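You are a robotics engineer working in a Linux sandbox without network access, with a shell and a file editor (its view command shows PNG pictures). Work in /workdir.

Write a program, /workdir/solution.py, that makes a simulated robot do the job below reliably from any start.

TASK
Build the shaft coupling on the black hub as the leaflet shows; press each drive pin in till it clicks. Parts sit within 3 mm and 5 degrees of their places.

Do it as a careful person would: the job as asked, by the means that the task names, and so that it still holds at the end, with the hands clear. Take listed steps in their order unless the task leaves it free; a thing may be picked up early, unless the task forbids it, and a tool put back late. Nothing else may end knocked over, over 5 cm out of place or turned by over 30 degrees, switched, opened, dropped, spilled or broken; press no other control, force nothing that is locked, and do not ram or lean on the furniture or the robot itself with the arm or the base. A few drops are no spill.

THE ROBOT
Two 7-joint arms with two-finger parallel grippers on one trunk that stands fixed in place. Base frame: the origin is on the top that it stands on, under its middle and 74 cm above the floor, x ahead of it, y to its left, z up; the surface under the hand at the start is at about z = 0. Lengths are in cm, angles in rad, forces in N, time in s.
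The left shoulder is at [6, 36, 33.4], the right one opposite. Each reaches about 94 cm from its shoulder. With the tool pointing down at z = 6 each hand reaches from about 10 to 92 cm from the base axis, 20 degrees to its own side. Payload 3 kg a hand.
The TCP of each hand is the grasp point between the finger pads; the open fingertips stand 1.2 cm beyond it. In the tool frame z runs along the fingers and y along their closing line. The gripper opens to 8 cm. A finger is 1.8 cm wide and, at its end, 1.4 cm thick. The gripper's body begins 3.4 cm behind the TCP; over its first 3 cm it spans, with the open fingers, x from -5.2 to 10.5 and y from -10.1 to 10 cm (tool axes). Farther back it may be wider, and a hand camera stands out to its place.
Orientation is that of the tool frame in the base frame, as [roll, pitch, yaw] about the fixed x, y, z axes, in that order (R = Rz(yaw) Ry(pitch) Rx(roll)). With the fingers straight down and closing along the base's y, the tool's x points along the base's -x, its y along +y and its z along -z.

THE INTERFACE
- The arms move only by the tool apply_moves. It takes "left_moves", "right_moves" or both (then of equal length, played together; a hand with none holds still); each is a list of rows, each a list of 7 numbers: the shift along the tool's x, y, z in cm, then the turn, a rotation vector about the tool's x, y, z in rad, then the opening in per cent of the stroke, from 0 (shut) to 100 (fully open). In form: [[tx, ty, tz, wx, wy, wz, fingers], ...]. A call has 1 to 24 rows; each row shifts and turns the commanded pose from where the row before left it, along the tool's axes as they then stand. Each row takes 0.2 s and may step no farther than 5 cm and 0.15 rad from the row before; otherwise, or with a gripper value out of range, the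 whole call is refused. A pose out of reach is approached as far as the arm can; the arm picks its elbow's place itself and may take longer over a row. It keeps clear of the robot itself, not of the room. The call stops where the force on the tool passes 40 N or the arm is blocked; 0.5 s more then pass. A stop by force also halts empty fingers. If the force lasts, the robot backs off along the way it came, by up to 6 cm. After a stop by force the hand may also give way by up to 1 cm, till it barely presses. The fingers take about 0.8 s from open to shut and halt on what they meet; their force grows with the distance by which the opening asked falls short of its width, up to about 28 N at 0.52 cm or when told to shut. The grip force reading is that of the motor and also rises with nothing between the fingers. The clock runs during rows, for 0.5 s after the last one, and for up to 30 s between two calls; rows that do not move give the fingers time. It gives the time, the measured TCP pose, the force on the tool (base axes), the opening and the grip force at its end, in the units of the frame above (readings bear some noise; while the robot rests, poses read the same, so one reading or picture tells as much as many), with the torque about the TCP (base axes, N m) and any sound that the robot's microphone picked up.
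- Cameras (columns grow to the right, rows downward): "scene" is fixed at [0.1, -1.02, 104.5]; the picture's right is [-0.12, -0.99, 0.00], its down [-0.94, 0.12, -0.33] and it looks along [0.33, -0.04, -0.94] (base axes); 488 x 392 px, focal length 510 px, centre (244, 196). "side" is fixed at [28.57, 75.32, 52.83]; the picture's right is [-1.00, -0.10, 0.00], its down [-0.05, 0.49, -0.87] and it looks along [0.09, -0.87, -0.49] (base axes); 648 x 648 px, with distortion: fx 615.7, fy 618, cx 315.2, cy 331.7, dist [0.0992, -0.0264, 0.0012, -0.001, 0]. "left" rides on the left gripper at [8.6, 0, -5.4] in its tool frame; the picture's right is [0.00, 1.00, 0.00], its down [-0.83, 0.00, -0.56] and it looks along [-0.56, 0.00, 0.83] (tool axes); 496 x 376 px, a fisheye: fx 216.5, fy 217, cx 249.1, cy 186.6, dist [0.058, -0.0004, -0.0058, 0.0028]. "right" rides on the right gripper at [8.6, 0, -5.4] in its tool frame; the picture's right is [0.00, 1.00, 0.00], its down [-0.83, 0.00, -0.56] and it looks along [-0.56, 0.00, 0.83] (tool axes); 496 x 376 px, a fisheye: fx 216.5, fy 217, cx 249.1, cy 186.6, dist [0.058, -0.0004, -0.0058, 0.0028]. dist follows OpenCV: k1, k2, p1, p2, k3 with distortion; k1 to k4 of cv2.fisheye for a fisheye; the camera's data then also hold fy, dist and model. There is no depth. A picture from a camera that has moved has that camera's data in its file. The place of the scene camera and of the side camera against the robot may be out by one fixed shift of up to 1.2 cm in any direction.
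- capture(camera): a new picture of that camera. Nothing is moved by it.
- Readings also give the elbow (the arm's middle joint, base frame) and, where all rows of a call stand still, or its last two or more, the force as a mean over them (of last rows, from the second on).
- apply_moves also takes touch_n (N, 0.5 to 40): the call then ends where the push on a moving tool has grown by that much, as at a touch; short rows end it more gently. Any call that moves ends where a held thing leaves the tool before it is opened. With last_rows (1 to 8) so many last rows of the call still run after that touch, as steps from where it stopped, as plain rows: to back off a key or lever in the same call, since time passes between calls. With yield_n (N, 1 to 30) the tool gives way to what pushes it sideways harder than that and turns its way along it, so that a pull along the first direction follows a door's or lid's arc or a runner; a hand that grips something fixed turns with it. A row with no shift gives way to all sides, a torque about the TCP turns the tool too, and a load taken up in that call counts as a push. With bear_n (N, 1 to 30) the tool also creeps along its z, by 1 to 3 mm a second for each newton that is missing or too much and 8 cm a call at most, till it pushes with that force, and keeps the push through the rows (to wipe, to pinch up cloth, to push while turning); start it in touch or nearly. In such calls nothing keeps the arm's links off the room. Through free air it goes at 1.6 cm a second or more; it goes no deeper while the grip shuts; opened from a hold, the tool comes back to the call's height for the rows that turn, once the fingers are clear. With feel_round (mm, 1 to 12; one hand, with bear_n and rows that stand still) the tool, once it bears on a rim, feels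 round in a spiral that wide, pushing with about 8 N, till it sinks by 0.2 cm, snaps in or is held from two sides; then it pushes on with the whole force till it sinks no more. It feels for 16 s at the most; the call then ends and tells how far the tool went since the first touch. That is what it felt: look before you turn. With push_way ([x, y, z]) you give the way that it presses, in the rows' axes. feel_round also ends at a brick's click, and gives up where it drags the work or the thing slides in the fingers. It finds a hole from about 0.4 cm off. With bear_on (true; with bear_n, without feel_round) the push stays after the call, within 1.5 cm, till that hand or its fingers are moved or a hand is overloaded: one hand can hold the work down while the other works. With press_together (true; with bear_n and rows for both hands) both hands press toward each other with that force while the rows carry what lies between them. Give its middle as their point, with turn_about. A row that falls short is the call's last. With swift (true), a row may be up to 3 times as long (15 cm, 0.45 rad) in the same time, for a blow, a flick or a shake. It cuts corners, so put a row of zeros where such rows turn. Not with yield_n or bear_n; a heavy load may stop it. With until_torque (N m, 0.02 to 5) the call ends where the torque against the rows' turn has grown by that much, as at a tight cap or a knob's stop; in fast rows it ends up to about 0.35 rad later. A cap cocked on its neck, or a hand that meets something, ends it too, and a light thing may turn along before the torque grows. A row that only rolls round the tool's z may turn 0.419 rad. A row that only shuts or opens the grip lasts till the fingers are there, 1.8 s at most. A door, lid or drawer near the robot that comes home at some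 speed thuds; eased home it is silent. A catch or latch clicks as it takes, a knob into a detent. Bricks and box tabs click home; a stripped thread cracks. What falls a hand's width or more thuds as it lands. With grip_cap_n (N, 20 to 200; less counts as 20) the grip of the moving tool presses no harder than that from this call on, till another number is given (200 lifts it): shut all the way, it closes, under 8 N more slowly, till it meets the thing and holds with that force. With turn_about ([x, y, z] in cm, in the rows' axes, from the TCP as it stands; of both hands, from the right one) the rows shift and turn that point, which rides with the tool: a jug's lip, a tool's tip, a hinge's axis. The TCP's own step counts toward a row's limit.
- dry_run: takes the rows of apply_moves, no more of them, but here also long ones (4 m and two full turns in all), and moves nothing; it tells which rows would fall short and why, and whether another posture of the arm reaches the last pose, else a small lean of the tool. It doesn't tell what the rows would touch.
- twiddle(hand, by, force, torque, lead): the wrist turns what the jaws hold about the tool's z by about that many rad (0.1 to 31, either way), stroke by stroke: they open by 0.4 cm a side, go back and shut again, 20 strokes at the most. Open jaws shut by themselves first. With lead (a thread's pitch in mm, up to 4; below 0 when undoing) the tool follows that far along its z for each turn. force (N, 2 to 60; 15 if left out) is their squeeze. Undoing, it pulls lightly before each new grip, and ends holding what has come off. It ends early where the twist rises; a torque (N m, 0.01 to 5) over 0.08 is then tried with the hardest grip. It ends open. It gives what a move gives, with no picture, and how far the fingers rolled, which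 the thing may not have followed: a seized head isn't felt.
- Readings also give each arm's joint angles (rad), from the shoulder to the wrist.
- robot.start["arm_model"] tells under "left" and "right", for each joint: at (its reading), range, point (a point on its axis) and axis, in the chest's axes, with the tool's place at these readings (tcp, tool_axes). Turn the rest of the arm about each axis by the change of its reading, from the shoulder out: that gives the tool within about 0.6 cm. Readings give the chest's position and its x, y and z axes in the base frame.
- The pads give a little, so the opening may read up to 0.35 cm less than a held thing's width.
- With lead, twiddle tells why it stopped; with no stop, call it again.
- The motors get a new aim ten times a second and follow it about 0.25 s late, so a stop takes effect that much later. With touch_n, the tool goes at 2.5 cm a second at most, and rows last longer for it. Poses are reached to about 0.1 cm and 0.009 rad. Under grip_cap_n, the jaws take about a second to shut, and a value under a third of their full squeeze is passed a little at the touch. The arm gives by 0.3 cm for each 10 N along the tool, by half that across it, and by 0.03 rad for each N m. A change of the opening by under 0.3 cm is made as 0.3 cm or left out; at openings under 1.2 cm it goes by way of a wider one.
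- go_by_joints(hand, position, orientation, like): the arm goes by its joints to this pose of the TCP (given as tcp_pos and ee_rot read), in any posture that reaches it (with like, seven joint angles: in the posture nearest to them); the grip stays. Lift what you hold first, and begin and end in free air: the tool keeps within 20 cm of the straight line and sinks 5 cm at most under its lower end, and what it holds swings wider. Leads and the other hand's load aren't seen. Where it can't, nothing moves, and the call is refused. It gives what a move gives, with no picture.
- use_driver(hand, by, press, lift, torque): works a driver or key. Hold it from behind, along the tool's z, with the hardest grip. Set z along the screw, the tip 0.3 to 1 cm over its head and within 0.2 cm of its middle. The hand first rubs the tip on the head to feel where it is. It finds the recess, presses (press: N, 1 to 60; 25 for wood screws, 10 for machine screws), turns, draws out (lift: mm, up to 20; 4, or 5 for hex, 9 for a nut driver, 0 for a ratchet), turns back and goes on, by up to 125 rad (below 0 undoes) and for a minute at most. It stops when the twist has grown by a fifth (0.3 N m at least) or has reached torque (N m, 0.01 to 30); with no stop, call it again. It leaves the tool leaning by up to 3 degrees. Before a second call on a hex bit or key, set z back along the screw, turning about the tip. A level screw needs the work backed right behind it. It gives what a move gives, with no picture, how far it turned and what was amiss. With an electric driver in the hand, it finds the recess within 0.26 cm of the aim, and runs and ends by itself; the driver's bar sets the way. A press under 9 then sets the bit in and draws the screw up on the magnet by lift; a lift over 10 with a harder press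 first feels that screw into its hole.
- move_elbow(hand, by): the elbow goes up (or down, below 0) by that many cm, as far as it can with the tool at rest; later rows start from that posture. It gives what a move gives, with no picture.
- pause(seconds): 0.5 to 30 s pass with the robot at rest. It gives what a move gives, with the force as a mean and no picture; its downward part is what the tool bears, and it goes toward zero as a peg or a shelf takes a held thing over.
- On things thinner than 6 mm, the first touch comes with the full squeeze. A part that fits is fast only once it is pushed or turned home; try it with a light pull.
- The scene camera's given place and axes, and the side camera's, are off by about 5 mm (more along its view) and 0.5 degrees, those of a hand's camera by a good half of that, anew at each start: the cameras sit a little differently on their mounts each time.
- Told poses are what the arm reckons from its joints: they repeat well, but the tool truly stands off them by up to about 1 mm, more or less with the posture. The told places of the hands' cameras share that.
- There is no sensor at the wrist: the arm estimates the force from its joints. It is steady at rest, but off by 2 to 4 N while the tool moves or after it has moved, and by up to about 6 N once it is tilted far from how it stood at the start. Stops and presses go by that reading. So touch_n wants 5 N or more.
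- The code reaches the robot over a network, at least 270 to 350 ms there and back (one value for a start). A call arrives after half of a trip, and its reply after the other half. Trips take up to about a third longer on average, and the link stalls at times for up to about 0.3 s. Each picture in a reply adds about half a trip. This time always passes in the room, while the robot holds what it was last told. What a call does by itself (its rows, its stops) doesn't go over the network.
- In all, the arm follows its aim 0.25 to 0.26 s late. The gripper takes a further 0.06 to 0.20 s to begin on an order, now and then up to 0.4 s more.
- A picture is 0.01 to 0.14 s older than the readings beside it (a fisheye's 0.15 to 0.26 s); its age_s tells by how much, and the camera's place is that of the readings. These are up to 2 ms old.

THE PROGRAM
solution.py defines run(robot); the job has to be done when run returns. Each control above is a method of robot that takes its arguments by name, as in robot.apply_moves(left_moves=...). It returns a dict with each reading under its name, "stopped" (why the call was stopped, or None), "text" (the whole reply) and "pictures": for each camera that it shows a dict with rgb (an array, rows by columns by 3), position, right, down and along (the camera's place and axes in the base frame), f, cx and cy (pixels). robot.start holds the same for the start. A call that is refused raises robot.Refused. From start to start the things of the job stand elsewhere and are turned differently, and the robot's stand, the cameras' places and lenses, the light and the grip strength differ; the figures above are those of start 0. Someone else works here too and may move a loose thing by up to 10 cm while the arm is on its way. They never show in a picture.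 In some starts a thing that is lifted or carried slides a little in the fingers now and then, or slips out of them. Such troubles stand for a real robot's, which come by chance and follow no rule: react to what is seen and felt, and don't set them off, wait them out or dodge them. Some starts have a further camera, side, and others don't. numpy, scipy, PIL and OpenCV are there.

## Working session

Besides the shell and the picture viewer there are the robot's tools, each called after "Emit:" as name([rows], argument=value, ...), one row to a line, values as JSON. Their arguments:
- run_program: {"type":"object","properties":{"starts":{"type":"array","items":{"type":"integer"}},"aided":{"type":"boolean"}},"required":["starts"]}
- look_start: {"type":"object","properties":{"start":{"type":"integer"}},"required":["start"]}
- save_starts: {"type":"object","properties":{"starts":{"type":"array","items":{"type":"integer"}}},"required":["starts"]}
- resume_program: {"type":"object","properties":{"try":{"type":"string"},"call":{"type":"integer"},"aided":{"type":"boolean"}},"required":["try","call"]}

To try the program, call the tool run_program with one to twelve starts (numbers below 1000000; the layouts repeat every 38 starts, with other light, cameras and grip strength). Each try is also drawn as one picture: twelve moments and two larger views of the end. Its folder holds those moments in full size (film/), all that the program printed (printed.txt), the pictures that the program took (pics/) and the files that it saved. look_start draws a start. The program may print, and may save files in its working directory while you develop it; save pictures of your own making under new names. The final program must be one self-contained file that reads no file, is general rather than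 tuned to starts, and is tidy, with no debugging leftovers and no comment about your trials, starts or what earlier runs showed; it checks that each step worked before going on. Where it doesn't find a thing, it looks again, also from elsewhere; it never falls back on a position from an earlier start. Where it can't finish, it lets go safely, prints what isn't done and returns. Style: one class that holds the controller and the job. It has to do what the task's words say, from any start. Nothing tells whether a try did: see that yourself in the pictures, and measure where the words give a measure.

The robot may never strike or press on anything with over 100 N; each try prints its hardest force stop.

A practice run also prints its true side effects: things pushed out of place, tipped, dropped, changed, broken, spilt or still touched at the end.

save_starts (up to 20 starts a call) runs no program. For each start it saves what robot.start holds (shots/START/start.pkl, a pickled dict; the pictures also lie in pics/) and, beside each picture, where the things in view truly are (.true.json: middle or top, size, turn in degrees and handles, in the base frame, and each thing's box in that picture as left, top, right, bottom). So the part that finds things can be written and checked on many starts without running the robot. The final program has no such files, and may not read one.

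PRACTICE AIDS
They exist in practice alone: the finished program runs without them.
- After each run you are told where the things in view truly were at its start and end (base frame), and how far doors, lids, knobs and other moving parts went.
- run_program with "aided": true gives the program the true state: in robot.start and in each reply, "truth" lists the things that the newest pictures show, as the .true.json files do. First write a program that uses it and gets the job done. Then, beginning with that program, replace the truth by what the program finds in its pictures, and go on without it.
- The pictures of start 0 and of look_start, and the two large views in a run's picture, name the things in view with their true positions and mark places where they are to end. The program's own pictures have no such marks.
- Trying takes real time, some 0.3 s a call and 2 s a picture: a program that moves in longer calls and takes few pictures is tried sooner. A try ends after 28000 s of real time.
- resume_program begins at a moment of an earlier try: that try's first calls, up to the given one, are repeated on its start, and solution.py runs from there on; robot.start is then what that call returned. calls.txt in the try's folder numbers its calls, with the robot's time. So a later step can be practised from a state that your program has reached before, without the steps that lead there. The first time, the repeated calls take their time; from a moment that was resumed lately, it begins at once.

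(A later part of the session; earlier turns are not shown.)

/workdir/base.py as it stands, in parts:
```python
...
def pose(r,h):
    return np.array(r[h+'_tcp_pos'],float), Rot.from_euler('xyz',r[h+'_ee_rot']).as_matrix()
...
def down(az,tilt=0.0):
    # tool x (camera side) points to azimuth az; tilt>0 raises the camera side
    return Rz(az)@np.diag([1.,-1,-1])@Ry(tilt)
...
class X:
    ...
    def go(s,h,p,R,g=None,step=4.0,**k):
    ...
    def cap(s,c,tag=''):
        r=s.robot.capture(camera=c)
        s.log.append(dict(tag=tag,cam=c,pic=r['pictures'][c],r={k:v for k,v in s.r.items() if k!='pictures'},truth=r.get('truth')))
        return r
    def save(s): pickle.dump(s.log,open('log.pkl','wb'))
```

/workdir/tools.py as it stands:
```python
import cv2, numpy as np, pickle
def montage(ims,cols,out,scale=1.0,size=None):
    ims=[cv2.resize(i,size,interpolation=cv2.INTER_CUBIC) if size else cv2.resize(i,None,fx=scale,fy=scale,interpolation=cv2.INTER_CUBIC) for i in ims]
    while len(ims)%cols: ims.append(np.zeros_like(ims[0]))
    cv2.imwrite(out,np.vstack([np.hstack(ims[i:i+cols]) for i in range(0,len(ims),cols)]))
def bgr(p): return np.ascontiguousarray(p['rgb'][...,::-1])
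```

View /workdir/v/a.png

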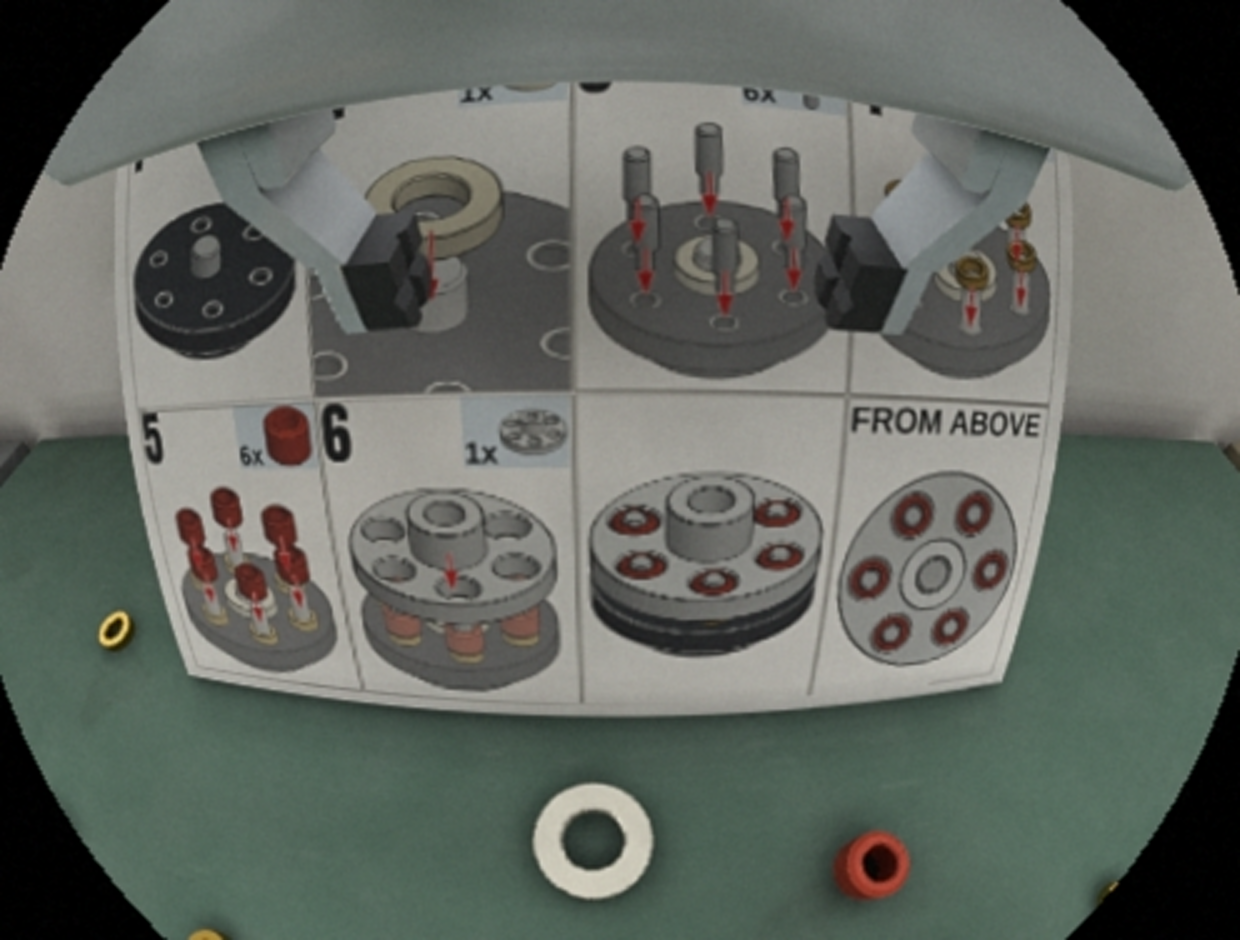

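View /workdir/v/b.png

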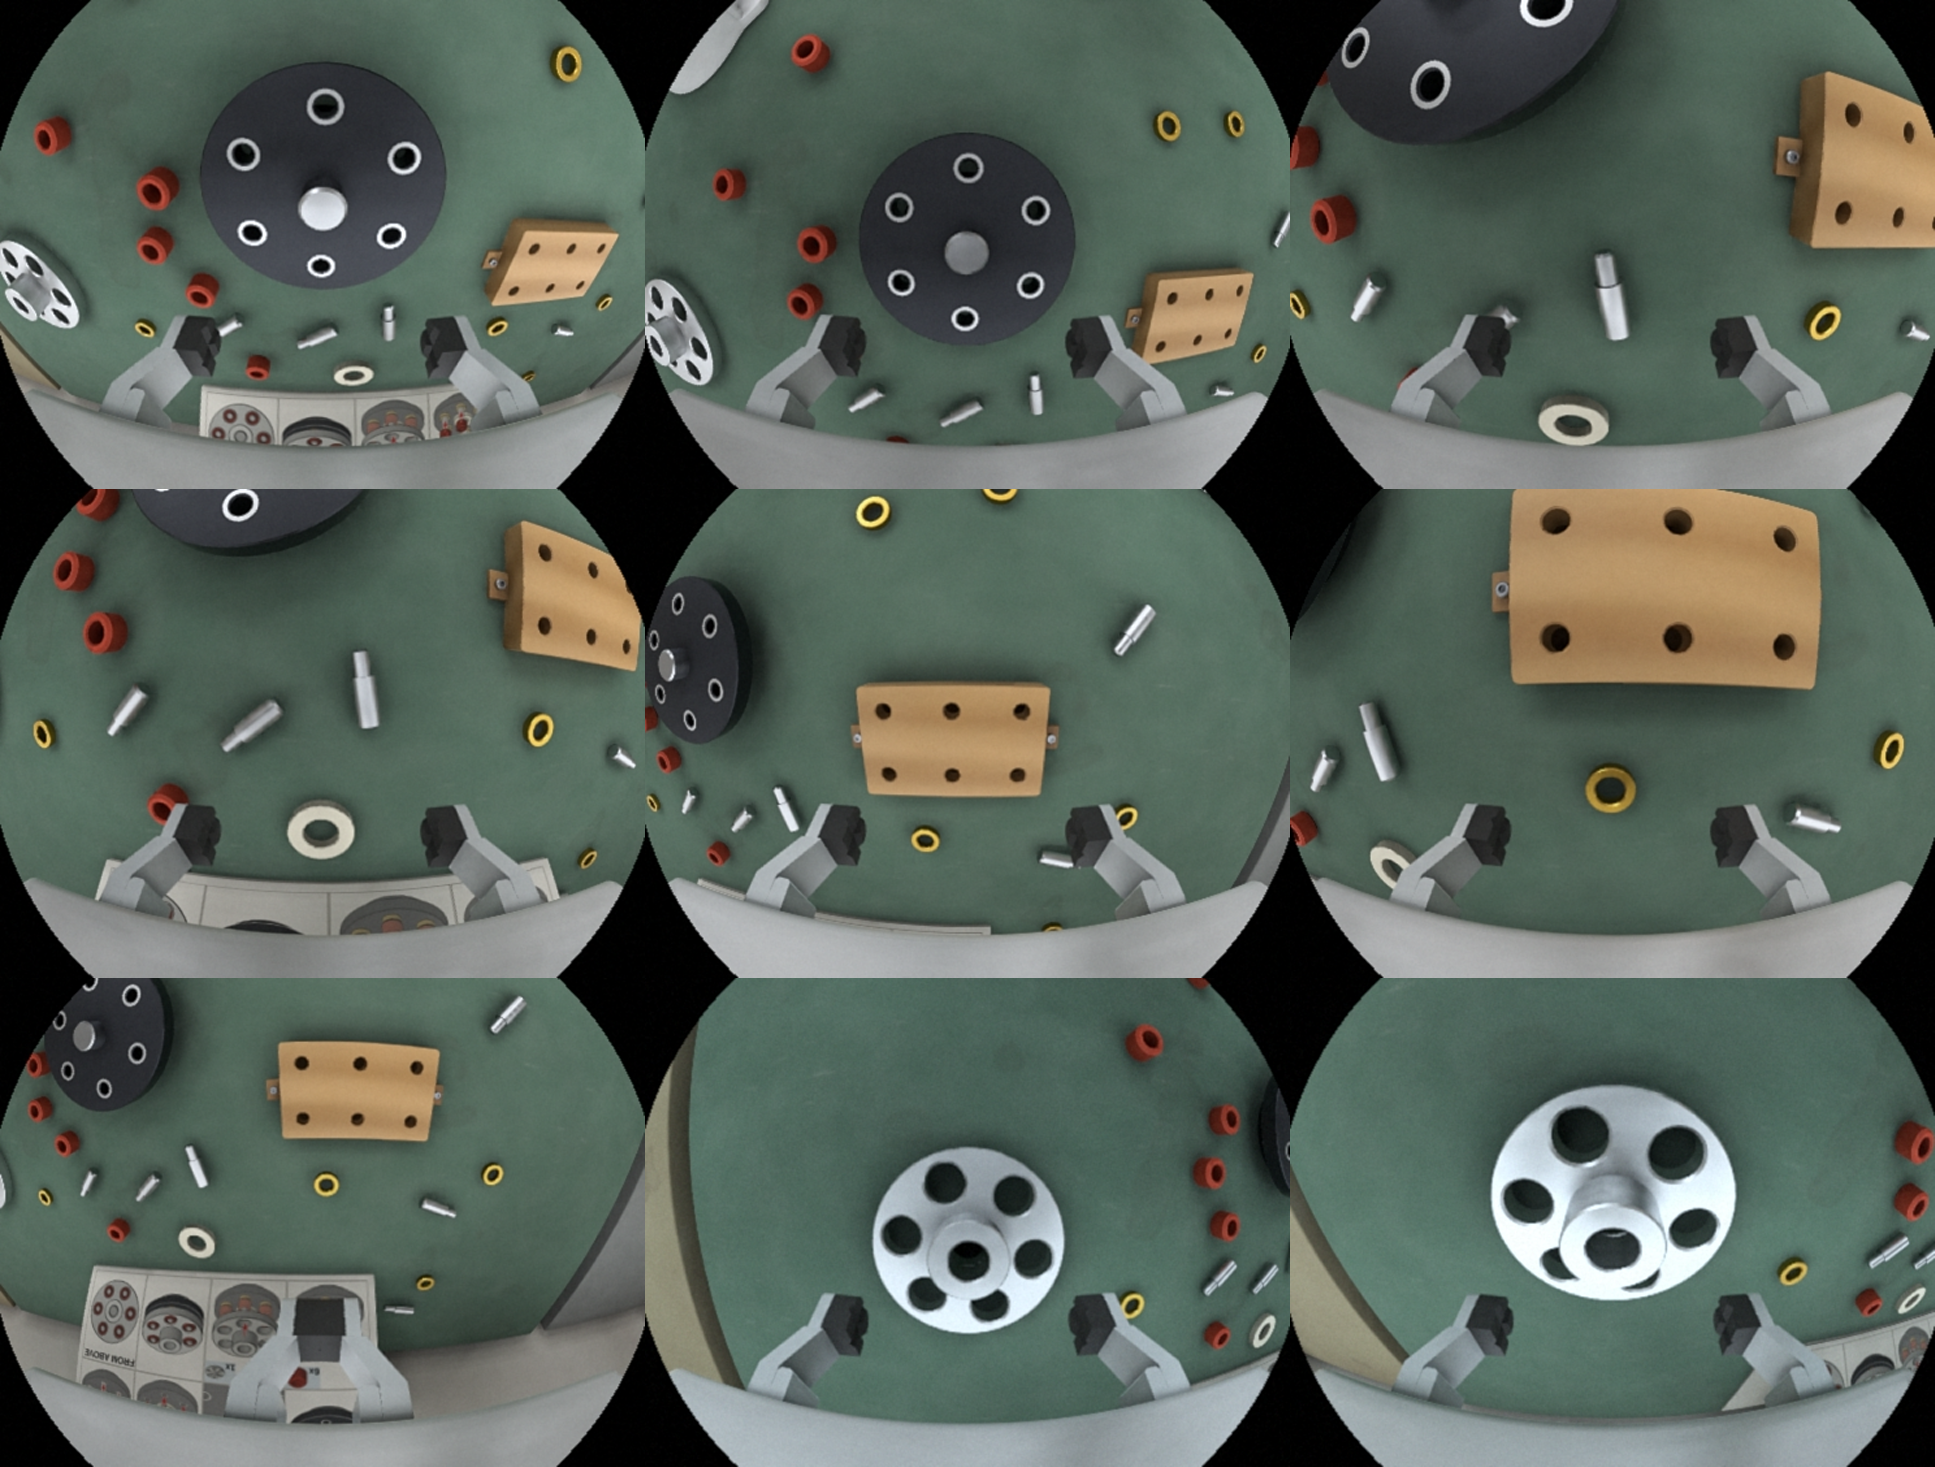

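```bash
cd /workdir; python3 -c "
from tools import *
L={l['tag']:l for l in pickle.load(open('runs/003_start0/log.pkl','rb'))}
def crop(t,x,y,s=50): return bgr(L[t]['pic'])[max(0,y-s):y+s,x-s:x+s]
montage([crop('pin1',248,228),crop('collar',247,230,30),crop('pin1',110,50,50),crop('hub1',248,160,40),crop('collar',150,270,45),crop('shut',247,280,45),crop('leaf2',145,30,28),crop('driven2',248,190,60)],4,'v/a.png',size=(420,420))
im=bgr(L['side']['pic']); cv2.imwrite('v/b.png',cv2.resize(im[0:400,60:460],None,fx=2,fy=2,interpolation=cv2.INTER_CUBIC))
"
```

```text
(no output)
```

View /workdir/v/a.png

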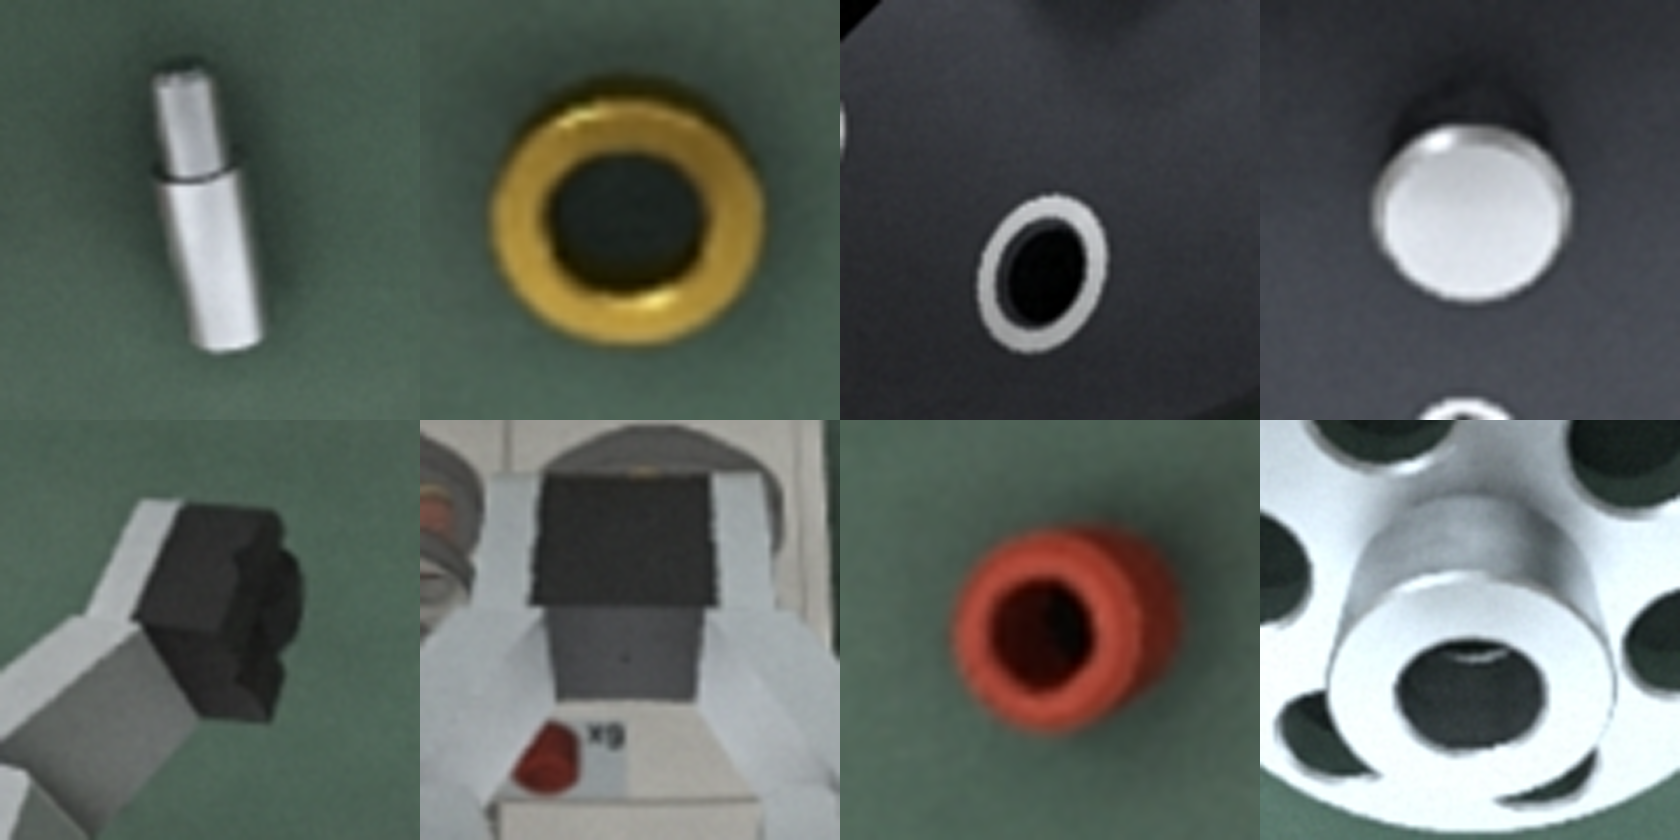

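View /workdir/v/b.png

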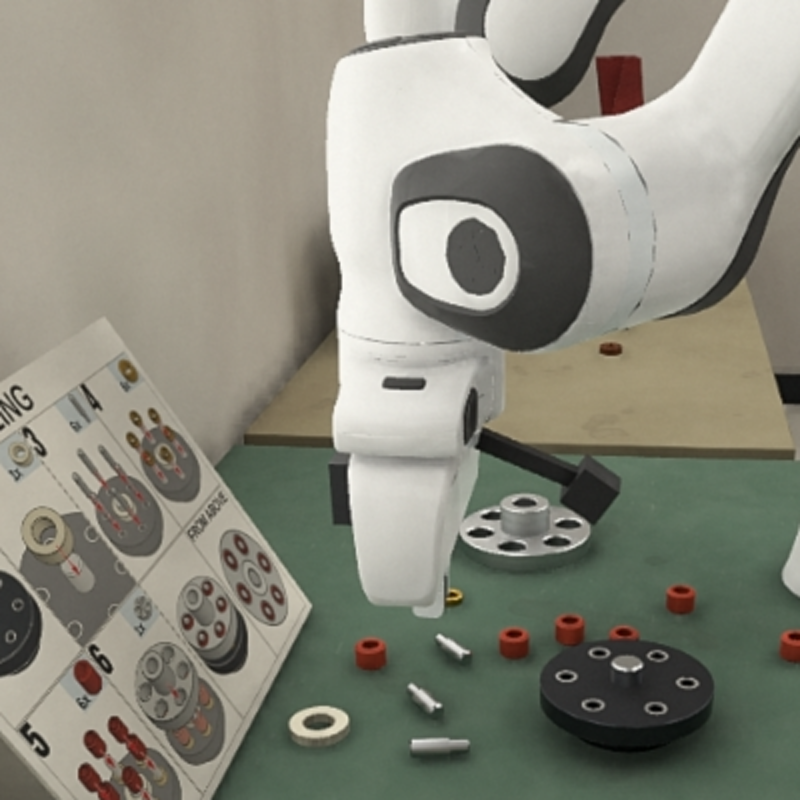

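```bash
cd /workdir; cat > k0.py <<'E'
import pickle, numpy as np
from scipy.spatial.transform import Rotation as Rot
np.set_printoptions(precision=3,suppress=True,linewidth=150)
for st in (0,5):
  s=pickle.load(open(f'shots/{st}/start.pkl','rb'))
  for h in ('left','right'):
    m=s['arm_model'][h]
    P=np.array(m['point']+[m['tcp']]);A=np.array(m['axis']);A/=np.linalg.norm(A,axis=1)[:,None];T=np.array(m['tool_axes']).T
    for j in range(7):
        R=Rot.from_rotvec(-A[j]*m['at'][j]).as_matrix()
        P[j+1:]=(P[j+1:]-P[j])@R.T+P[j];A[j+1:]=A[j+1:]@R.T;T=R@T
    print(h,m['range']);print(np.hstack([P[:7],A]),P[7]);print(T)
E
python3 k0.py
```

```text
left [[-2.86234, 2.86234], [-1.72788, 1.72788], [-2.86234, 2.86234], [0.10472, 3.03687], [-2.86234, 2.86234], [-0.57596, 3.12414], [-3.64774, 2.07694]]
[[ 6.    36.     0.     0.     0.    -1.   ]
 [ 6.    36.     0.     0.     1.     0.   ]
 [ 6.    36.004 31.605 -0.    -0.    -1.   ]
 [14.249 36.003 31.598  0.     1.     0.   ]
 [ 5.996 36.002 69.998 -0.    -0.    -1.   ]
 [ 5.996 36.002 69.998  0.     1.     0.   ]
 [-2.806 36.005 80.695 -0.    -0.    -1.   ]] [-2.798 36.002 90.695]
[[ 1.  0.  0.]
 [-0.  1.  0.]
 [-0. -0.  1.]]
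right [[-2.86234, 2.86234], [-1.72788, 1.72788], [-2.86234, 2.86234], [0.10472, 3.03687], [-2.86234, 2.86234], [-0.57596, 3.12414], [-3.64774, 2.07694]]
[[  6.    -36.      0.      0.      0.      1.   ]
 [  6.    -36.      0.      0.      1.      0.   ]
 [  6.004 -36.002  31.601   0.     -0.      1.   ]
 [ 14.254 -36.001  31.599   0.      1.      0.   ]
 [  6.009 -35.996  70.      0.      0.      1.   ]
 [  6.009 -35.996  70.      0.      1.      0.   ]
 [ -2.786 -36.002  80.698   0.     -0.      1.   ]] [ -2.787 -36.     90.698]
[[ 1.  0.  0.]
 [-0.  1. -0.]
 [-0.  0.  1.]]
left [[-2.86234, 2.86234], [-1.72788, 1.72788], [-2.86234, 2.86234], [0.10472, 3.03687], [-2.86234, 2.86234], [-0.57596, 3.12414], [-3.64774, 2.07694]]
[[ 6.    36.     0.     0.     0.    -1.   ]
 [ 6.    36.     0.     0.     1.     0.   ]
 [ 6.004 35.998 31.603  0.     0.    -1.   ]
 [14.255 35.996 31.607  0.     1.     0.   ]
 [ 6.008 36.    70.012  0.     0.    -1.   ]
 [ 6.008 36.    70.012  0.     1.     0.   ]
 [-2.789 35.996 80.705  0.    -0.    -1.   ]] [-2.796 35.998 90.705]
[[ 1.  0. -0.]
 [-0.  1.  0.]
 [ 0. -0.  1.]]
right [[-2.86234, 2.86234], [-1.72788, 1.72788], [-2.86234, 2.86234], [0.10472, 3.03687], [-2.86234, 2.86234], [-0.57596, 3.12414], [-3.64774, 2.07694]]
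[[  6.    -36.      0.      0.      0.      1.   ]
 [  6.    -36.      0.     -0.      1.      0.   ]
 [  6.004 -36.002  31.602   0.      0.      1.   ]
 [ 14.25  -36.004  31.602   0.      1.     -0.   ]
 [  5.997 -36.     69.994  -0.      0.      1.   ]
 [  5.997 -36.     69.994   0.      1.     -0.   ]
 [ -2.811 -36.002  80.697  -0.     -0.      1.   ]] [ -2.808 -35.998  90.697]
[[ 1.  0. -0.]
 [-0.  1. -0.]
 [ 0. -0.  1.]]
```

```bash
cd /workdir; cat > kin.py <<'E'
import numpy as np
def rot_y(a):
    a=np.asarray(a,float); c,s,o,l=np.cos(a),np.sin(a),np.zeros_like(a),np.ones_like(a)
    return np.stack([c,o,s,o,l,o,-s,o,c],-1).reshape(a.shape+(3,3))
def rot_z(a):
    a=np.asarray(a,float); c,s,o,l=np.cos(a),np.sin(a),np.zeros_like(a),np.ones_like(a)
    return np.stack([c,-s,o,s,c,o,o,o,l],-1).reshape(a.shape+(3,3))
def wrap(a): return (a+np.pi)%(2*np.pi)-np.pi
class Kin:
    UP=np.array([8.25,0,31.6]); FORE=np.array([-8.25,0,38.4]); HAND=np.array([-8.8,0,20.7])
    def __init__(s,start,h):
        m=start['arm_model'][h]
        s.S=np.array(m['point'][0])+np.array(start['chest position'])
        k=np.sign(m['axis'][0][2]); s.sign=np.array([k,1,k,1,k,1,k])
        s.lo,s.hi=np.array(m['range']).T
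    def frames(s,q):
        q=np.asarray(q)*s.sign
        R3=rot_z(q[...,0])@rot_y(q[...,1])@rot_z(q[...,2])
        R5=R3@rot_y(q[...,3]); E=s.S+R3@s.UP; W=E+R5@s.FORE
        R5=R5@rot_z(q[...,4]); R6=R5@rot_y(q[...,5])
        return R3,E,R5,W,R6,W+R6@s.HAND,R6@rot_z(q[...,6])
    def fk(s,q): return s.frames(q)[-2:]
    def ik(s,p,R,n=96,margin=0.0):
        q7=np.linspace(s.lo[6],s.hi[6],n)*s.sign[6]
        R6=R@rot_z(-q7); d=p-R6@s.HAND-s.S
        a,b=np.linalg.norm(s.UP),np.linalg.norm(s.FORE)
        c=((d*d).sum(-1)-a*a-b*b)/(2*a*b)
        with np.errstate(invalid='ignore'):
            q4=np.arctan2(s.UP[0],s.UP[2])-np.arctan2(s.FORE[0],s.FORE[2])+np.arccos(c)
            d4=rot_y(-q4)@s.UP+s.FORE
            u,v,w=np.einsum('nij,ni->jn',R6,d)
            sp=np.arccos(d4[:,2]/np.hypot(u,w))
        out=[]
        for k in (1,-1):
            q6=wrap(np.arctan2(-u,w)+k*sp)
            q5=wrap(np.arctan2(0,d4[:,0])-np.arctan2(v,u*np.cos(q6)+w*np.sin(q6)))
            R3=R6@rot_y(-q6)@rot_z(-q5)@rot_y(-q4)
            for e in (1,-1):
                out.append(np.stack([np.arctan2(e*R3[:,1,2],e*R3[:,0,2]),e*np.arccos(np.clip(R3[:,2,2],-1,1)),np.arctan2(e*R3[:,2,1],-e*R3[:,2,0]),q4,q5,q6,q7],-1)*s.sign)
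        q=np.concatenate(out)
        return q[((q>s.lo+margin)&(q<s.hi-margin)).all(1)]
E
python3 -c "
from kin import *; import pickle
np.set_printoptions(precision=3,suppress=True,linewidth=150)
s=pickle.load(open('shots/0/start.pkl','rb'))
L=pickle.load(open('runs/003_start0/log.pkl','rb'))
from base import *
for h in ('left','right'):
  K=Kin(s,h)
  for l in L[::3]:
    q=np.array(l['r'][h+'_joint angles']); p,R=K.fk(q); p0,R0=pose(l['r'],h)
    Q=K.ik(p0,R0,400); i=np.abs(Q-q).max(1).argmin()
    print(p-p0,Rot.from_matrix(R.T@R0).as_rotvec(),len(Q),np.abs(Q[i]-q).max(), np.abs(K.fk(Q)[0]-p0).max(), q)
"
cat base.py kin.py > solution.py; cat >> solution.py <<'E'
def run(robot):
    x=X(robot); pi=np.pi
    K=Kin(robot.start,'left')
    def gj(h,p,R,K):
        q0=np.array(x.r[h+'_joint angles'])
        Q=K.ik(np.array(p,float),R,200,0.15); c=(np.abs(Q-q0)**2).sum(1)+2*Q[:,2]**2; q=Q[c.argmin()]
        t=time.time()
        try:
            x.r=robot.go_by_joints(hand=h,position=[float(v) for v in p],orientation=[float(v) for v in Rot.from_matrix(R).as_euler('xyz')],like=[float(v) for v in q])
        except robot.Refused as e:
            print('refused',e); return
        print('gj',np.round(q0,2),np.round(q,2),x.r[h+'_joint angles'],x.r['time_s'],x.r[h+'_tcp_pos'],x.r['stopped'],round(time.time()-t,1))
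        print([l for l in x.r['text'].split('\n') if not l.startswith(('left_','right_','chest','time'))])
    x.go('left',[45,30,30],down(pi),g=20)
    # profile seen by the side camera
    S=robot.start['pictures']['side']; al=np.array(S['along'])
    z=np.array(S['down']); y=-al; R=np.stack([np.cross(y,z),y,z],1)
    gj('left',np.array(S['position'])+50*al+10*z+np.array([8,0,0]),R,K); x.cap('side','prof')
    gj('left',[45,40,25],down(pi),K)
    # touch heights
    for tilt,az in [(0,pi/2),(-0.2,pi/2),(-0.35,pi/2),(-0.5,pi/2),(-0.8,pi/2),(0.4,pi/2),(0.6,pi/2),(0.8,pi/2),(1.0,pi/2),(1.2,pi/2)]:
        gj('left',[50,42,12],down(az,tilt),K)
        x.go('left',[50,42,7.5 if tilt<-0.4 or tilt>0.9 else 3.5],down(az,tilt))
        x.go('left',[50,42,-0.5],down(az,tilt),step=0.35,touch_n=6)
        print('TILT',tilt,x.r['left_tcp_pos'],x.r['left_joint angles']); 
        if tilt in (1.2,-0.8,0.8): x.cap('side','t%.1f'%tilt)
        x.go('left',[50,42,12],down(az,tilt))
    x.save()
E
```

```text
[0.038 0.067 0.019] [-0.     0.     0.001] 249 0.01326237404999546 4.618527782440651e-14 [ 0.347 -0.363 -0.072  2.595 -0.033  0.909  0.302]
[-0.002 -0.043 -0.028] [ 0.    -0.    -0.001] 192 0.008499514998814628 6.750155989720952e-14 [ 0.766  0.262  0.298  2.372 -0.157  0.525  1.19 ]
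[-0.055 -0.07   0.047] [-0.    -0.001 -0.   ] 155 0.0038692289240991884 4.973799150320701e-14 [0.496 0.553 0.267 1.955 0.079 0.873 0.684]
[-0.009  0.042 -0.034] [ 0.001 -0.002  0.001] 239 0.034582964891045176 4.263256414560601e-14 [ 0.401 -0.147  0.26   2.62   0.052  0.665  0.62 ]
[ 0.044 -0.03   0.03 ] [-0.001  0.001 -0.001] 238 0.032247320953682074 4.263256414560601e-14 [ 0.401 -0.148  0.262  2.62   0.051  0.661  0.621]
[ 0.04  -0.052  0.027] [-0.001  0.001 -0.001] 253 0.019968758810759983 3.907985046680551e-14 [ 0.012 -0.351  0.033  2.625  0.014  0.866  0.033]
[ 0.06  -0.012  0.037] [-0.001  0.001  0.001] 253 0.017099369100132066 6.039613253960852e-14 [ 0.012 -0.351  0.033  2.625  0.014  0.866  0.031]
[ 0.06  -0.022  0.037] [-0.001  0.001  0.001] 253 0.01781363168331187 4.263256414560601e-14 [ 0.012 -0.351  0.033  2.625  0.014  0.866  0.031]
[ 0.06  -0.032  0.047] [-0.001  0.001  0.001] 253 0.01854342204774302 4.973799150320701e-14 [ 0.012 -0.351  0.033  2.625  0.014  0.866  0.031]
[0.014 0.034 0.015] [-0.     0.001  0.002] 348 0.1472486608294685 1.758593271006248e-13 [-0.101 -0.014 -0.096  2.918 -0.021  0.236 -0.182]
```

Emit:
run_program(starts=[0])

```text
start 0: the program ran to its end; ended at 88 s after 47 calls; force stops 1, the hardest at 40 N; side effects: none; picture: runs/004_start0/film.png
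truly, at the start (base frame, cm): driving hub middle [27.9, -8.6, 2.7], turned 179.0 degrees; brass collar middle [58.8, 23.9, 0.4], turned -175.0 degrees; rubber buffer middle [33.0, -21.9, 1.0], turned 19.0 degrees; brass collar middle [18.8, 7.5, 0.4], turned -16.0 degrees; rubber buffer middle [49.8, -15.9, 1.0], turned -127.0 degrees; brass collar middle [44.7, -28.4, 0.4], turned 44.0 degrees; rubber buffer middle [28.2, -20.0, 1.0], turned -169.0 degrees; brass collar middle [44.2, 10.5, 0.4], turned -134.0 degrees; rubber buffer middle [13.5, -20.5, 1.0], turned -105.0 degrees; brass collar middle [42.5, 28.2, 0.4], turned 177.0 degrees; rubber buffer middle [23.1, -28.8, 1.0], turned 177.0 degrees; brass collar middle [17.1, 16.1, 0.4], turned 65.0 degrees; rubber buffer middle [37.7, -18.9, 1.0], turned 92.0 degrees; nylon spacer middle [51.7, -5.0, 0.5], turned 2.0 degrees; driven hub middle [38.9, -42.5, 2.3], turned -101.0 degrees; drive pin middle [41.8, -2.5, 0.7], turned -170.0 degrees
truly, at the end (base frame, cm): driving hub middle [27.9, -8.6, 2.7], turned 179.0 degrees; brass collar middle [58.8, 23.9, 0.4], turned -175.0 degrees; rubber buffer middle [33.0, -21.9, 1.0], turned 19.0 degrees; brass collar middle [18.8, 7.5, 0.4], turned -16.0 degrees; rubber buffer middle [49.8, -15.9, 1.0], turned -127.0 degrees; brass collar middle [44.7, -28.4, 0.4], turned 44.0 degrees; rubber buffer middle [28.2, -20.0, 1.0], turned -169.0 degrees; brass collar middle [44.2, 10.5, 0.4], turned -134.0 degrees; rubber buffer middle [13.5, -20.5, 1.0], turned -105.0 degrees; brass collar middle [42.5, 28.2, 0.4], turned 177.0 degrees; rubber buffer middle [23.1, -28.8, 1.0], turned 177.0 degrees; brass collar middle [17.1, 16.1, 0.4], turned 65.0 degrees; rubber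 buffer middle [37.7, -18.9, 1.0], turned 92.0 degrees; nylon spacer middle [51.7, -5.0, 0.5], turned 2.0 degrees; driven hub middle [38.9, -42.5, 2.3], turned -101.0 degrees; drive pin middle [41.8, -2.5, 0.7], turned -170.0 degrees
0.11  0.02  0.  ] [-0.008 -0.005  0.002] None F [-1.3, -2.0, 1.7] w 1.55 t 63.9 [] 1.5
gj [ 0.09  0.16 -0.09  2.51 -0.96  0.73 -0.74] [ 0.28  0.22 -0.18  2.47 -1.06  0.9  -0.6 ] [0.265, 0.225, -0.169, 2.463, -1.059, 0.908, -0.595] 65.2 [50.05, 41.96, 11.96] None 0.9
['stops so far: 1, the hardest at 40 N']
go left [50.  42.   3.5] err [-0.03  0.06  0.09] [ 0.003  0.    -0.002] None F [0.1, -2.5, 2.5] w 1.55 t 66.7 [] 1.0
go left [50.  42.  -0.5] err [-0.03 -0.02  2.  ] [ 0.001  0.001 -0.003] stopped in row 8 (left hand): the force on the tool changed by as much as was asked; the commanded pose now lies on the row's line, as far along as the tool got F [-1.5, -1.7, 1.0] w 1.55 t 69.2 [] 1.5
TILT 0.8 [49.97, 41.98, 1.5] [0.262, 0.529, -0.18, 2.36, -1.182, 0.777, -0.389]
go left [50 42 12] err [-0.06  0.07  0.01] [-0.001  0.001 -0.003] None F [-0.8, 0.2, 1.6] w 1.55 t 71.3 [] 1.2
gj [ 0.26  0.22 -0.16  2.47 -1.07  0.9  -0.6 ] [ 0.29  0.3  -0.11  2.42 -1.14  1.1  -0.48] [0.328, 0.298, -0.15, 2.417, -1.131, 1.093, -0.485] 72.6 [50.05, 41.98, 12.03] None 0.8
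['stops so far: 1, the hardest at 40 N']
go left [50.  42.   7.5] err [-0.06  0.03 -0.01] [ 0.002 -0.003  0.002] None F [-1.5, -1.1, 2.7] w 1.55 t 73.9 [] 0.7
go left [50.  42.  -0.5] err [-0.02  0.06  2.45] [0.    0.007 0.002] stopped in row 18 (left hand): the force on the tool changed by as much as was asked; the commanded pose now lies on the row's line, as far along as the tool got F [-0.9, -0.3, 4.5] w 1.55 t 78.2 [] 2.5
TILT 1.0 [49.98, 42.06, 1.95] [0.276, 0.585, -0.112, 2.306, -1.208, 1.011, -0.318]
go left [50 42 12] err [-0.16  0.03  0.05] [-0.008  0.001 -0.005] None F [-0.9, -1.7, 2.5] w 1.55 t 79.7 [] 1.7
gj [ 0.28  0.29 -0.1   2.43 -1.14  1.09 -0.49] [ 0.31  0.39 -0.06  2.36 -1.19  1.3  -0.4 ] [0.305, 0.391, -0.059, 2.36, -1.183, 1.299, -0.398] 81.0 [50.04, 42.02, 11.99] None 0.9
['stops so far: 1, the hardest at 40 N']
go left [50.  42.   7.5] err [-0.02  0.    0.  ] [ 0.008  0.005 -0.   ] None F [-0.7, -1.4, 1.8] w 1.55 t 82.3 [] 0.7
go left [50.  42.  -0.5] err [-0.06 -0.02  3.71] [-0.003  0.001 -0.003] stopped in row 14 (left hand): the force on the tool changed by as much as was asked; the commanded pose now lies on the row's line, as far along as the tool got F [-0.9, -3.0, 3.9] w 1.55 t 86.0 [] 2.3
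TILT 1.2 [49.94, 41.98, 3.21] [0.305, 0.639, -0.065, 2.257, -1.223, 1.234, -0.264]
go left [50 42 12] err [-0.04 -0.05  0.02] [0.004 0.    0.001] None F [-1.2, -2.0, 1.7] w 1.55 t 88.1 [] 0.9
```

```bash
cd /workdir; grep -v "^\[" runs/004_start0/printed.txt | sed 's/the force on the tool changed.*got//' | grep "gj\|TILT\|stopped\|refus" | cut -c1-230 | head -30;  python3 -c "
from tools import *
L={l['tag']:l for l in pickle.load(open('runs/004_start0/log.pkl','rb'))}
montage([bgr(l['pic']) for l in L.values()],2,'v/a.png',1.0)
print(L.keys())
"
```

```text
gj [ 0.29 -0.43 -0.13  2.6  -0.06  0.97  0.21] [ 0.14 -0.29  0.03  2.78 -0.63  0.91  0.72] [0.129, -0.293, 0.042, 2.779, -0.625, 0.904, 0.719] 5.6 [40.38, 36.71, 19.69] None 1.7
gj [ 0.13 -0.29  0.04  2.78 -0.62  0.9   0.72] [ 0.11 -0.36 -0.22  2.68 -0.1   0.82 -0.02] [0.147, -0.365, -0.257, 2.677, -0.119, 0.822, -0.017] 8.3 [45.04, 39.98, 24.95] None 1.9
gj [ 0.15 -0.36 -0.26  2.68 -0.12  0.82 -0.02] [-0.06  0.11 -0.07  2.59  0.02  0.44 -1.72] [-0.01, 0.113, -0.12, 2.59, 0.028, 0.436, -1.728] 11.7 [49.98, 42.03, 11.97] None 1.8
go left [50.  42.  -0.5] err [ 0.04 -0.05  1.71] [-0.007 -0.001  0.002] stopped in row 9 (left hand): the force on the tool passed its limit at 40 N (the readings are from after the stop); the commanded pose is now the measured on
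TILT 0 [50.04, 41.95, 1.21] [-0.115, 0.445, -0.01, 2.527, 0.061, 0.171, -1.754]
gj [-0.1   0.11 -0.03  2.59 -0.    0.44 -1.7 ] [-0.25  0.13  0.09  2.55  0.37  0.53 -2.07] [-0.197, 0.127, 0.035, 2.548, 0.387, 0.534, -2.077] 18.7 [50.03, 42.0, 11.96] None 1.6
go left [50.  42.  -0.5] err [ 0.03 -0.05  1.86] [-0.001 -0.001 -0.004] stopped in row 8 (left hand):  F [-1.0, -1.1, 2.0] w 1.55 t 22.6 [] 1.3
TILT -0.2 [50.03, 41.95, 1.36] [-0.298, 0.447, 0.159, 2.484, 0.487, 0.279, -2.201]
gj [-0.26  0.12  0.1   2.55  0.37  0.53 -2.06] [-0.28  0.15  0.07  2.51  0.57  0.64 -2.27] [-0.326, 0.148, 0.12, 2.508, 0.56, 0.641, -2.25] 25.4 [50.01, 41.97, 11.98] None 0.8
go left [50.  42.  -0.5] err [ 0.04 -0.07  1.95] [ 0.001 -0.003 -0.004] stopped in row 8 (left hand):  F [1.1, -0.3, 2.7] w 1.55 t 29.4 [] 1.4
TILT -0.35 [50.04, 41.93, 1.45] [-0.318, 0.456, 0.145, 2.433, 0.737, 0.422, -2.461]
gj [-0.29  0.15  0.08  2.51  0.57  0.65 -2.26] [-0.32  0.18  0.06  2.46  0.71  0.77 -2.41] [-0.346, 0.18, 0.087, 2.463, 0.7, 0.77, -2.412] 32.2 [50.0, 41.96, 12.02] None 0.7
go left [50.  42.  -0.5] err [-0.07  0.04  2.02] [-0.004 -0.     0.002] stopped in row 19 (left hand):  F [0.4, 1.3, 2.7] w 1.55 t 38.1 [] 2.6
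TILT -0.5 [49.93, 42.04, 1.52] [-0.347, 0.476, 0.113, 2.382, 0.857, 0.593, -2.604]
gj [-0.33  0.18  0.07  2.46  0.71  0.77 -2.41] [-0.5   0.28  0.13  2.36  0.84  1.04 -2.58] [-0.499, 0.279, 0.126, 2.363, 0.836, 1.038, -2.587] 41.0 [49.99, 41.97, 11.99] None 0.8
go left [50.  42.  -0.5] err [-0.02 -0.01  4.  ] [-0.003  0.     0.005] stopped in row 13 (left hand):  F [2.3, -0.7, 1.5] w 1.55 t 45.8 [] 2.1
TILT -0.8 [49.98, 41.99, 3.5] [-0.501, 0.508, 0.14, 2.299, 0.899, 0.916, -2.709]
gj [-0.51  0.28  0.13  2.36  0.83  1.04 -2.58] [-0.15  0.13  0.08  2.54 -0.8   0.59 -0.94] [-0.077, 0.131, 0.007, 2.543, -0.785, 0.586, -0.951] 51.1 [49.98, 42.0, 11.98] None 1.9
go left [50.  42.  -0.5] err [0.03 0.01 2.  ] [ 0.001 -0.003  0.004] stopped in row 8 (left hand):  F [-0.2, -0.8, 1.3] w 1.55 t 55.1 [] 1.7
TILT 0.4 [50.03, 42.01, 1.5] [-0.091, 0.45, -0.023, 2.431, -1.096, 0.44, -0.632]
gj [-0.14  0.13  0.07  2.54 -0.8   0.59 -0.94] [ 0.11  0.16 -0.1   2.51 -0.96  0.74 -0.74] [0.099, 0.164, -0.093, 2.508, -0.962, 0.733, -0.738] 58.2 [50.03, 41.93, 11.98] None 1.4
go left [50.  42.  -0.5] err [0.03 0.04 2.02] [ 0.004  0.003 -0.005] stopped in row 8 (left hand):  F [-1.7, -1.7, 3.6] w 1.55 t 62.1 [] 2.0
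TILT 0.6 [50.03, 42.04, 1.52] [0.117, 0.476, -0.133, 2.4, -1.159, 0.6, -0.494]
gj [ 0.09  0.16 -0.09  2.51 -0.96  0.73 -0.74] [ 0.28  0.22 -0.18  2.47 -1.06  0.9  -0.6 ] [0.265, 0.225, -0.169, 2.463, -1.059, 0.908, -0.595] 65.2 [50.05, 41.96, 11.96] None 0.9
go left [50.  42.  -0.5] err [-0.03 -0.02  2.  ] [ 0.001  0.001 -0.003] stopped in row 8 (left hand):  F [-1.5, -1.7, 1.0] w 1.55 t 69.2 [] 1.5
TILT 0.8 [49.97, 41.98, 1.5] [0.262, 0.529, -0.18, 2.36, -1.182, 0.777, -0.389]
gj [ 0.26  0.22 -0.16  2.47 -1.07  0.9  -0.6 ] [ 0.29  0.3  -0.11  2.42 -1.14  1.1  -0.48] [0.328, 0.298, -0.15, 2.417, -1.131, 1.093, -0.485] 72.6 [50.05, 41.98, 12.03] None 0.8
go left [50.  42.  -0.5] err [-0.02  0.06  2.45] [0.    0.007 0.002] stopped in row 18 (left hand):  F [-0.9, -0.3, 4.5] w 1.55 t 78.2 [] 2.5
TILT 1.0 [49.98, 42.06, 1.95] [0.276, 0.585, -0.112, 2.306, -1.208, 1.011, -0.318]
gj [ 0.28  0.29 -0.1   2.43 -1.14  1.09 -0.49] [ 0.31  0.39 -0.06  2.36 -1.19  1.3  -0.4 ] [0.305, 0.391, -0.059, 2.36, -1.183, 1.299, -0.398] 81.0 [50.04, 42.02, 11.99] None 0.9
dict_keys(['prof', 't-0.8', 't0.8', 't1.2'])
```

View /workdir/v/a.png

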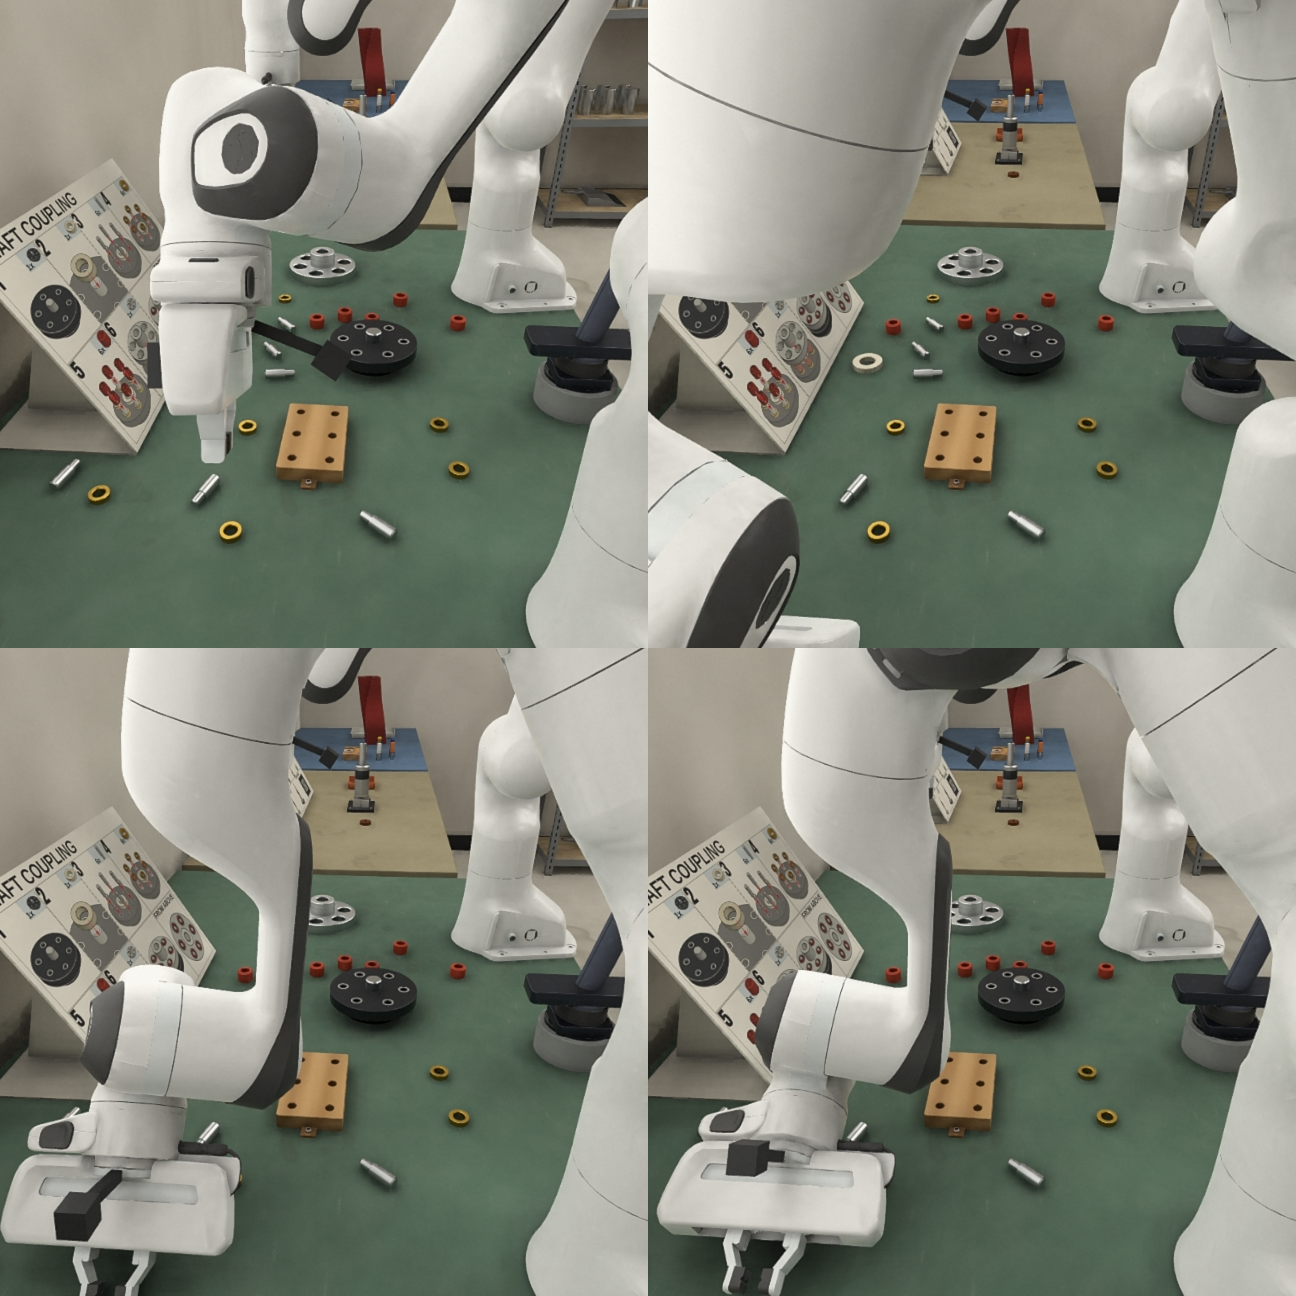

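```bash
cd /workdir; cat > cam.py <<'E'
import numpy as np, cv2
from scipy.spatial.transform import Rotation as Rot
class View:
    def __init__(s,pic,fix=np.zeros(6)):
        s.pic=pic; s.rgb=np.asarray(pic['rgb'],np.float32)
        s.R0=np.array([pic['right'],pic['down'],pic['along']],float).T
        s.R0=Rot.from_matrix(s.R0).as_matrix()
        s.p0=np.array(pic['position'],float)
        s.f=np.array([pic['f'],pic.get('fy',pic['f'])]); s.c=np.array([pic['cx'],pic['cy']],float)
        s.k=pic.get('dist'); s.fish=pic.get('model')=='fisheye'; s.set(fix)
    def set(s,fix):
        s.p=s.p0+s.R0@fix[:3]; s.R=s.R0@Rot.from_rotvec(fix[3:6]).as_matrix()
    def px(s,P):
        X=(np.asarray(P)-s.p)@s.R
        if s.fish:
            r=np.hypot(X[...,0],X[...,1])+1e-9; t=np.arctan2(r,X[...,2]); t2=t*t; k=s.k
            u=X[...,:2]*(t*(1+t2*(k[0]+t2*(k[1]+t2*(k[2]+t2*k[3]))))/r)[...,None]
        else:
            u=X[...,:2]/np.maximum(X[...,2:],1e-3)
            if s.k is not None:
                k=s.k; x,y=u[...,0],u[...,1]; r2=x*x+y*y; g=1+r2*(k[0]+r2*(k[1]+r2*k[4]))
                u=np.stack([x*g+2*k[2]*x*y+k[3]*(r2+2*x*x),y*g+k[2]*(r2+2*y*y)+2*k[3]*x*y],-1)
        return u*s.f+s.c
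    def ray(s,uv):
        u=(np.asarray(uv,float)-s.c)/s.f
        if s.fish:
            d=np.linalg.norm(u,axis=-1)+1e-9; t=d.copy(); k=s.k
            for _ in range(8):
                t2=t*t; t=d/(1+t2*(k[0]+t2*(k[1]+t2*(k[2]+t2*k[3]))))
            X=np.concatenate([u*(np.sin(t)/d)[...,None],np.cos(t)[...,None]],-1)
        else:
            X=np.concatenate([u,np.ones(u.shape[:-1]+(1,))],-1)
        return X@s.R.T
    def hit(s,uv,z):
        d=s.ray(uv); return s.p+d*((z-s.p[2])/d[...,2])[...,None]
    def sample(s,uv,img=None):
        uv=np.asarray(uv,np.float32)
        return cv2.remap(s.rgb if img is None else img,uv[...,0],uv[...,1],cv2.INTER_CUBIC)
    def ortho(s,x0,x1,y0,y1,z,res):
        X,Y=np.meshgrid(np.arange(x1,x0,-res),np.arange(y1,y0,-res),indexing='ij')
        return s.sample(s.px(np.stack([X,Y,np.full_like(X,z)],-1)))
E
python3 -c "
from cam import *; from tools import *
ims=[]
for i in range(38):
    s=pickle.load(open(f'shots/{i}/start.pkl','rb'))
    im=View(s['pictures']['scene']).ortho(-10.,90.,-65.,65.,0,0.42).clip(0,255).astype(np.uint8)[...,::-1].copy()
    cv2.putText(im,str(i),(3,230),0,0.6,(0,0,255),2); ims.append(im)
montage(ims,6,'v/a.png')
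"
```

```text
(no output)
```

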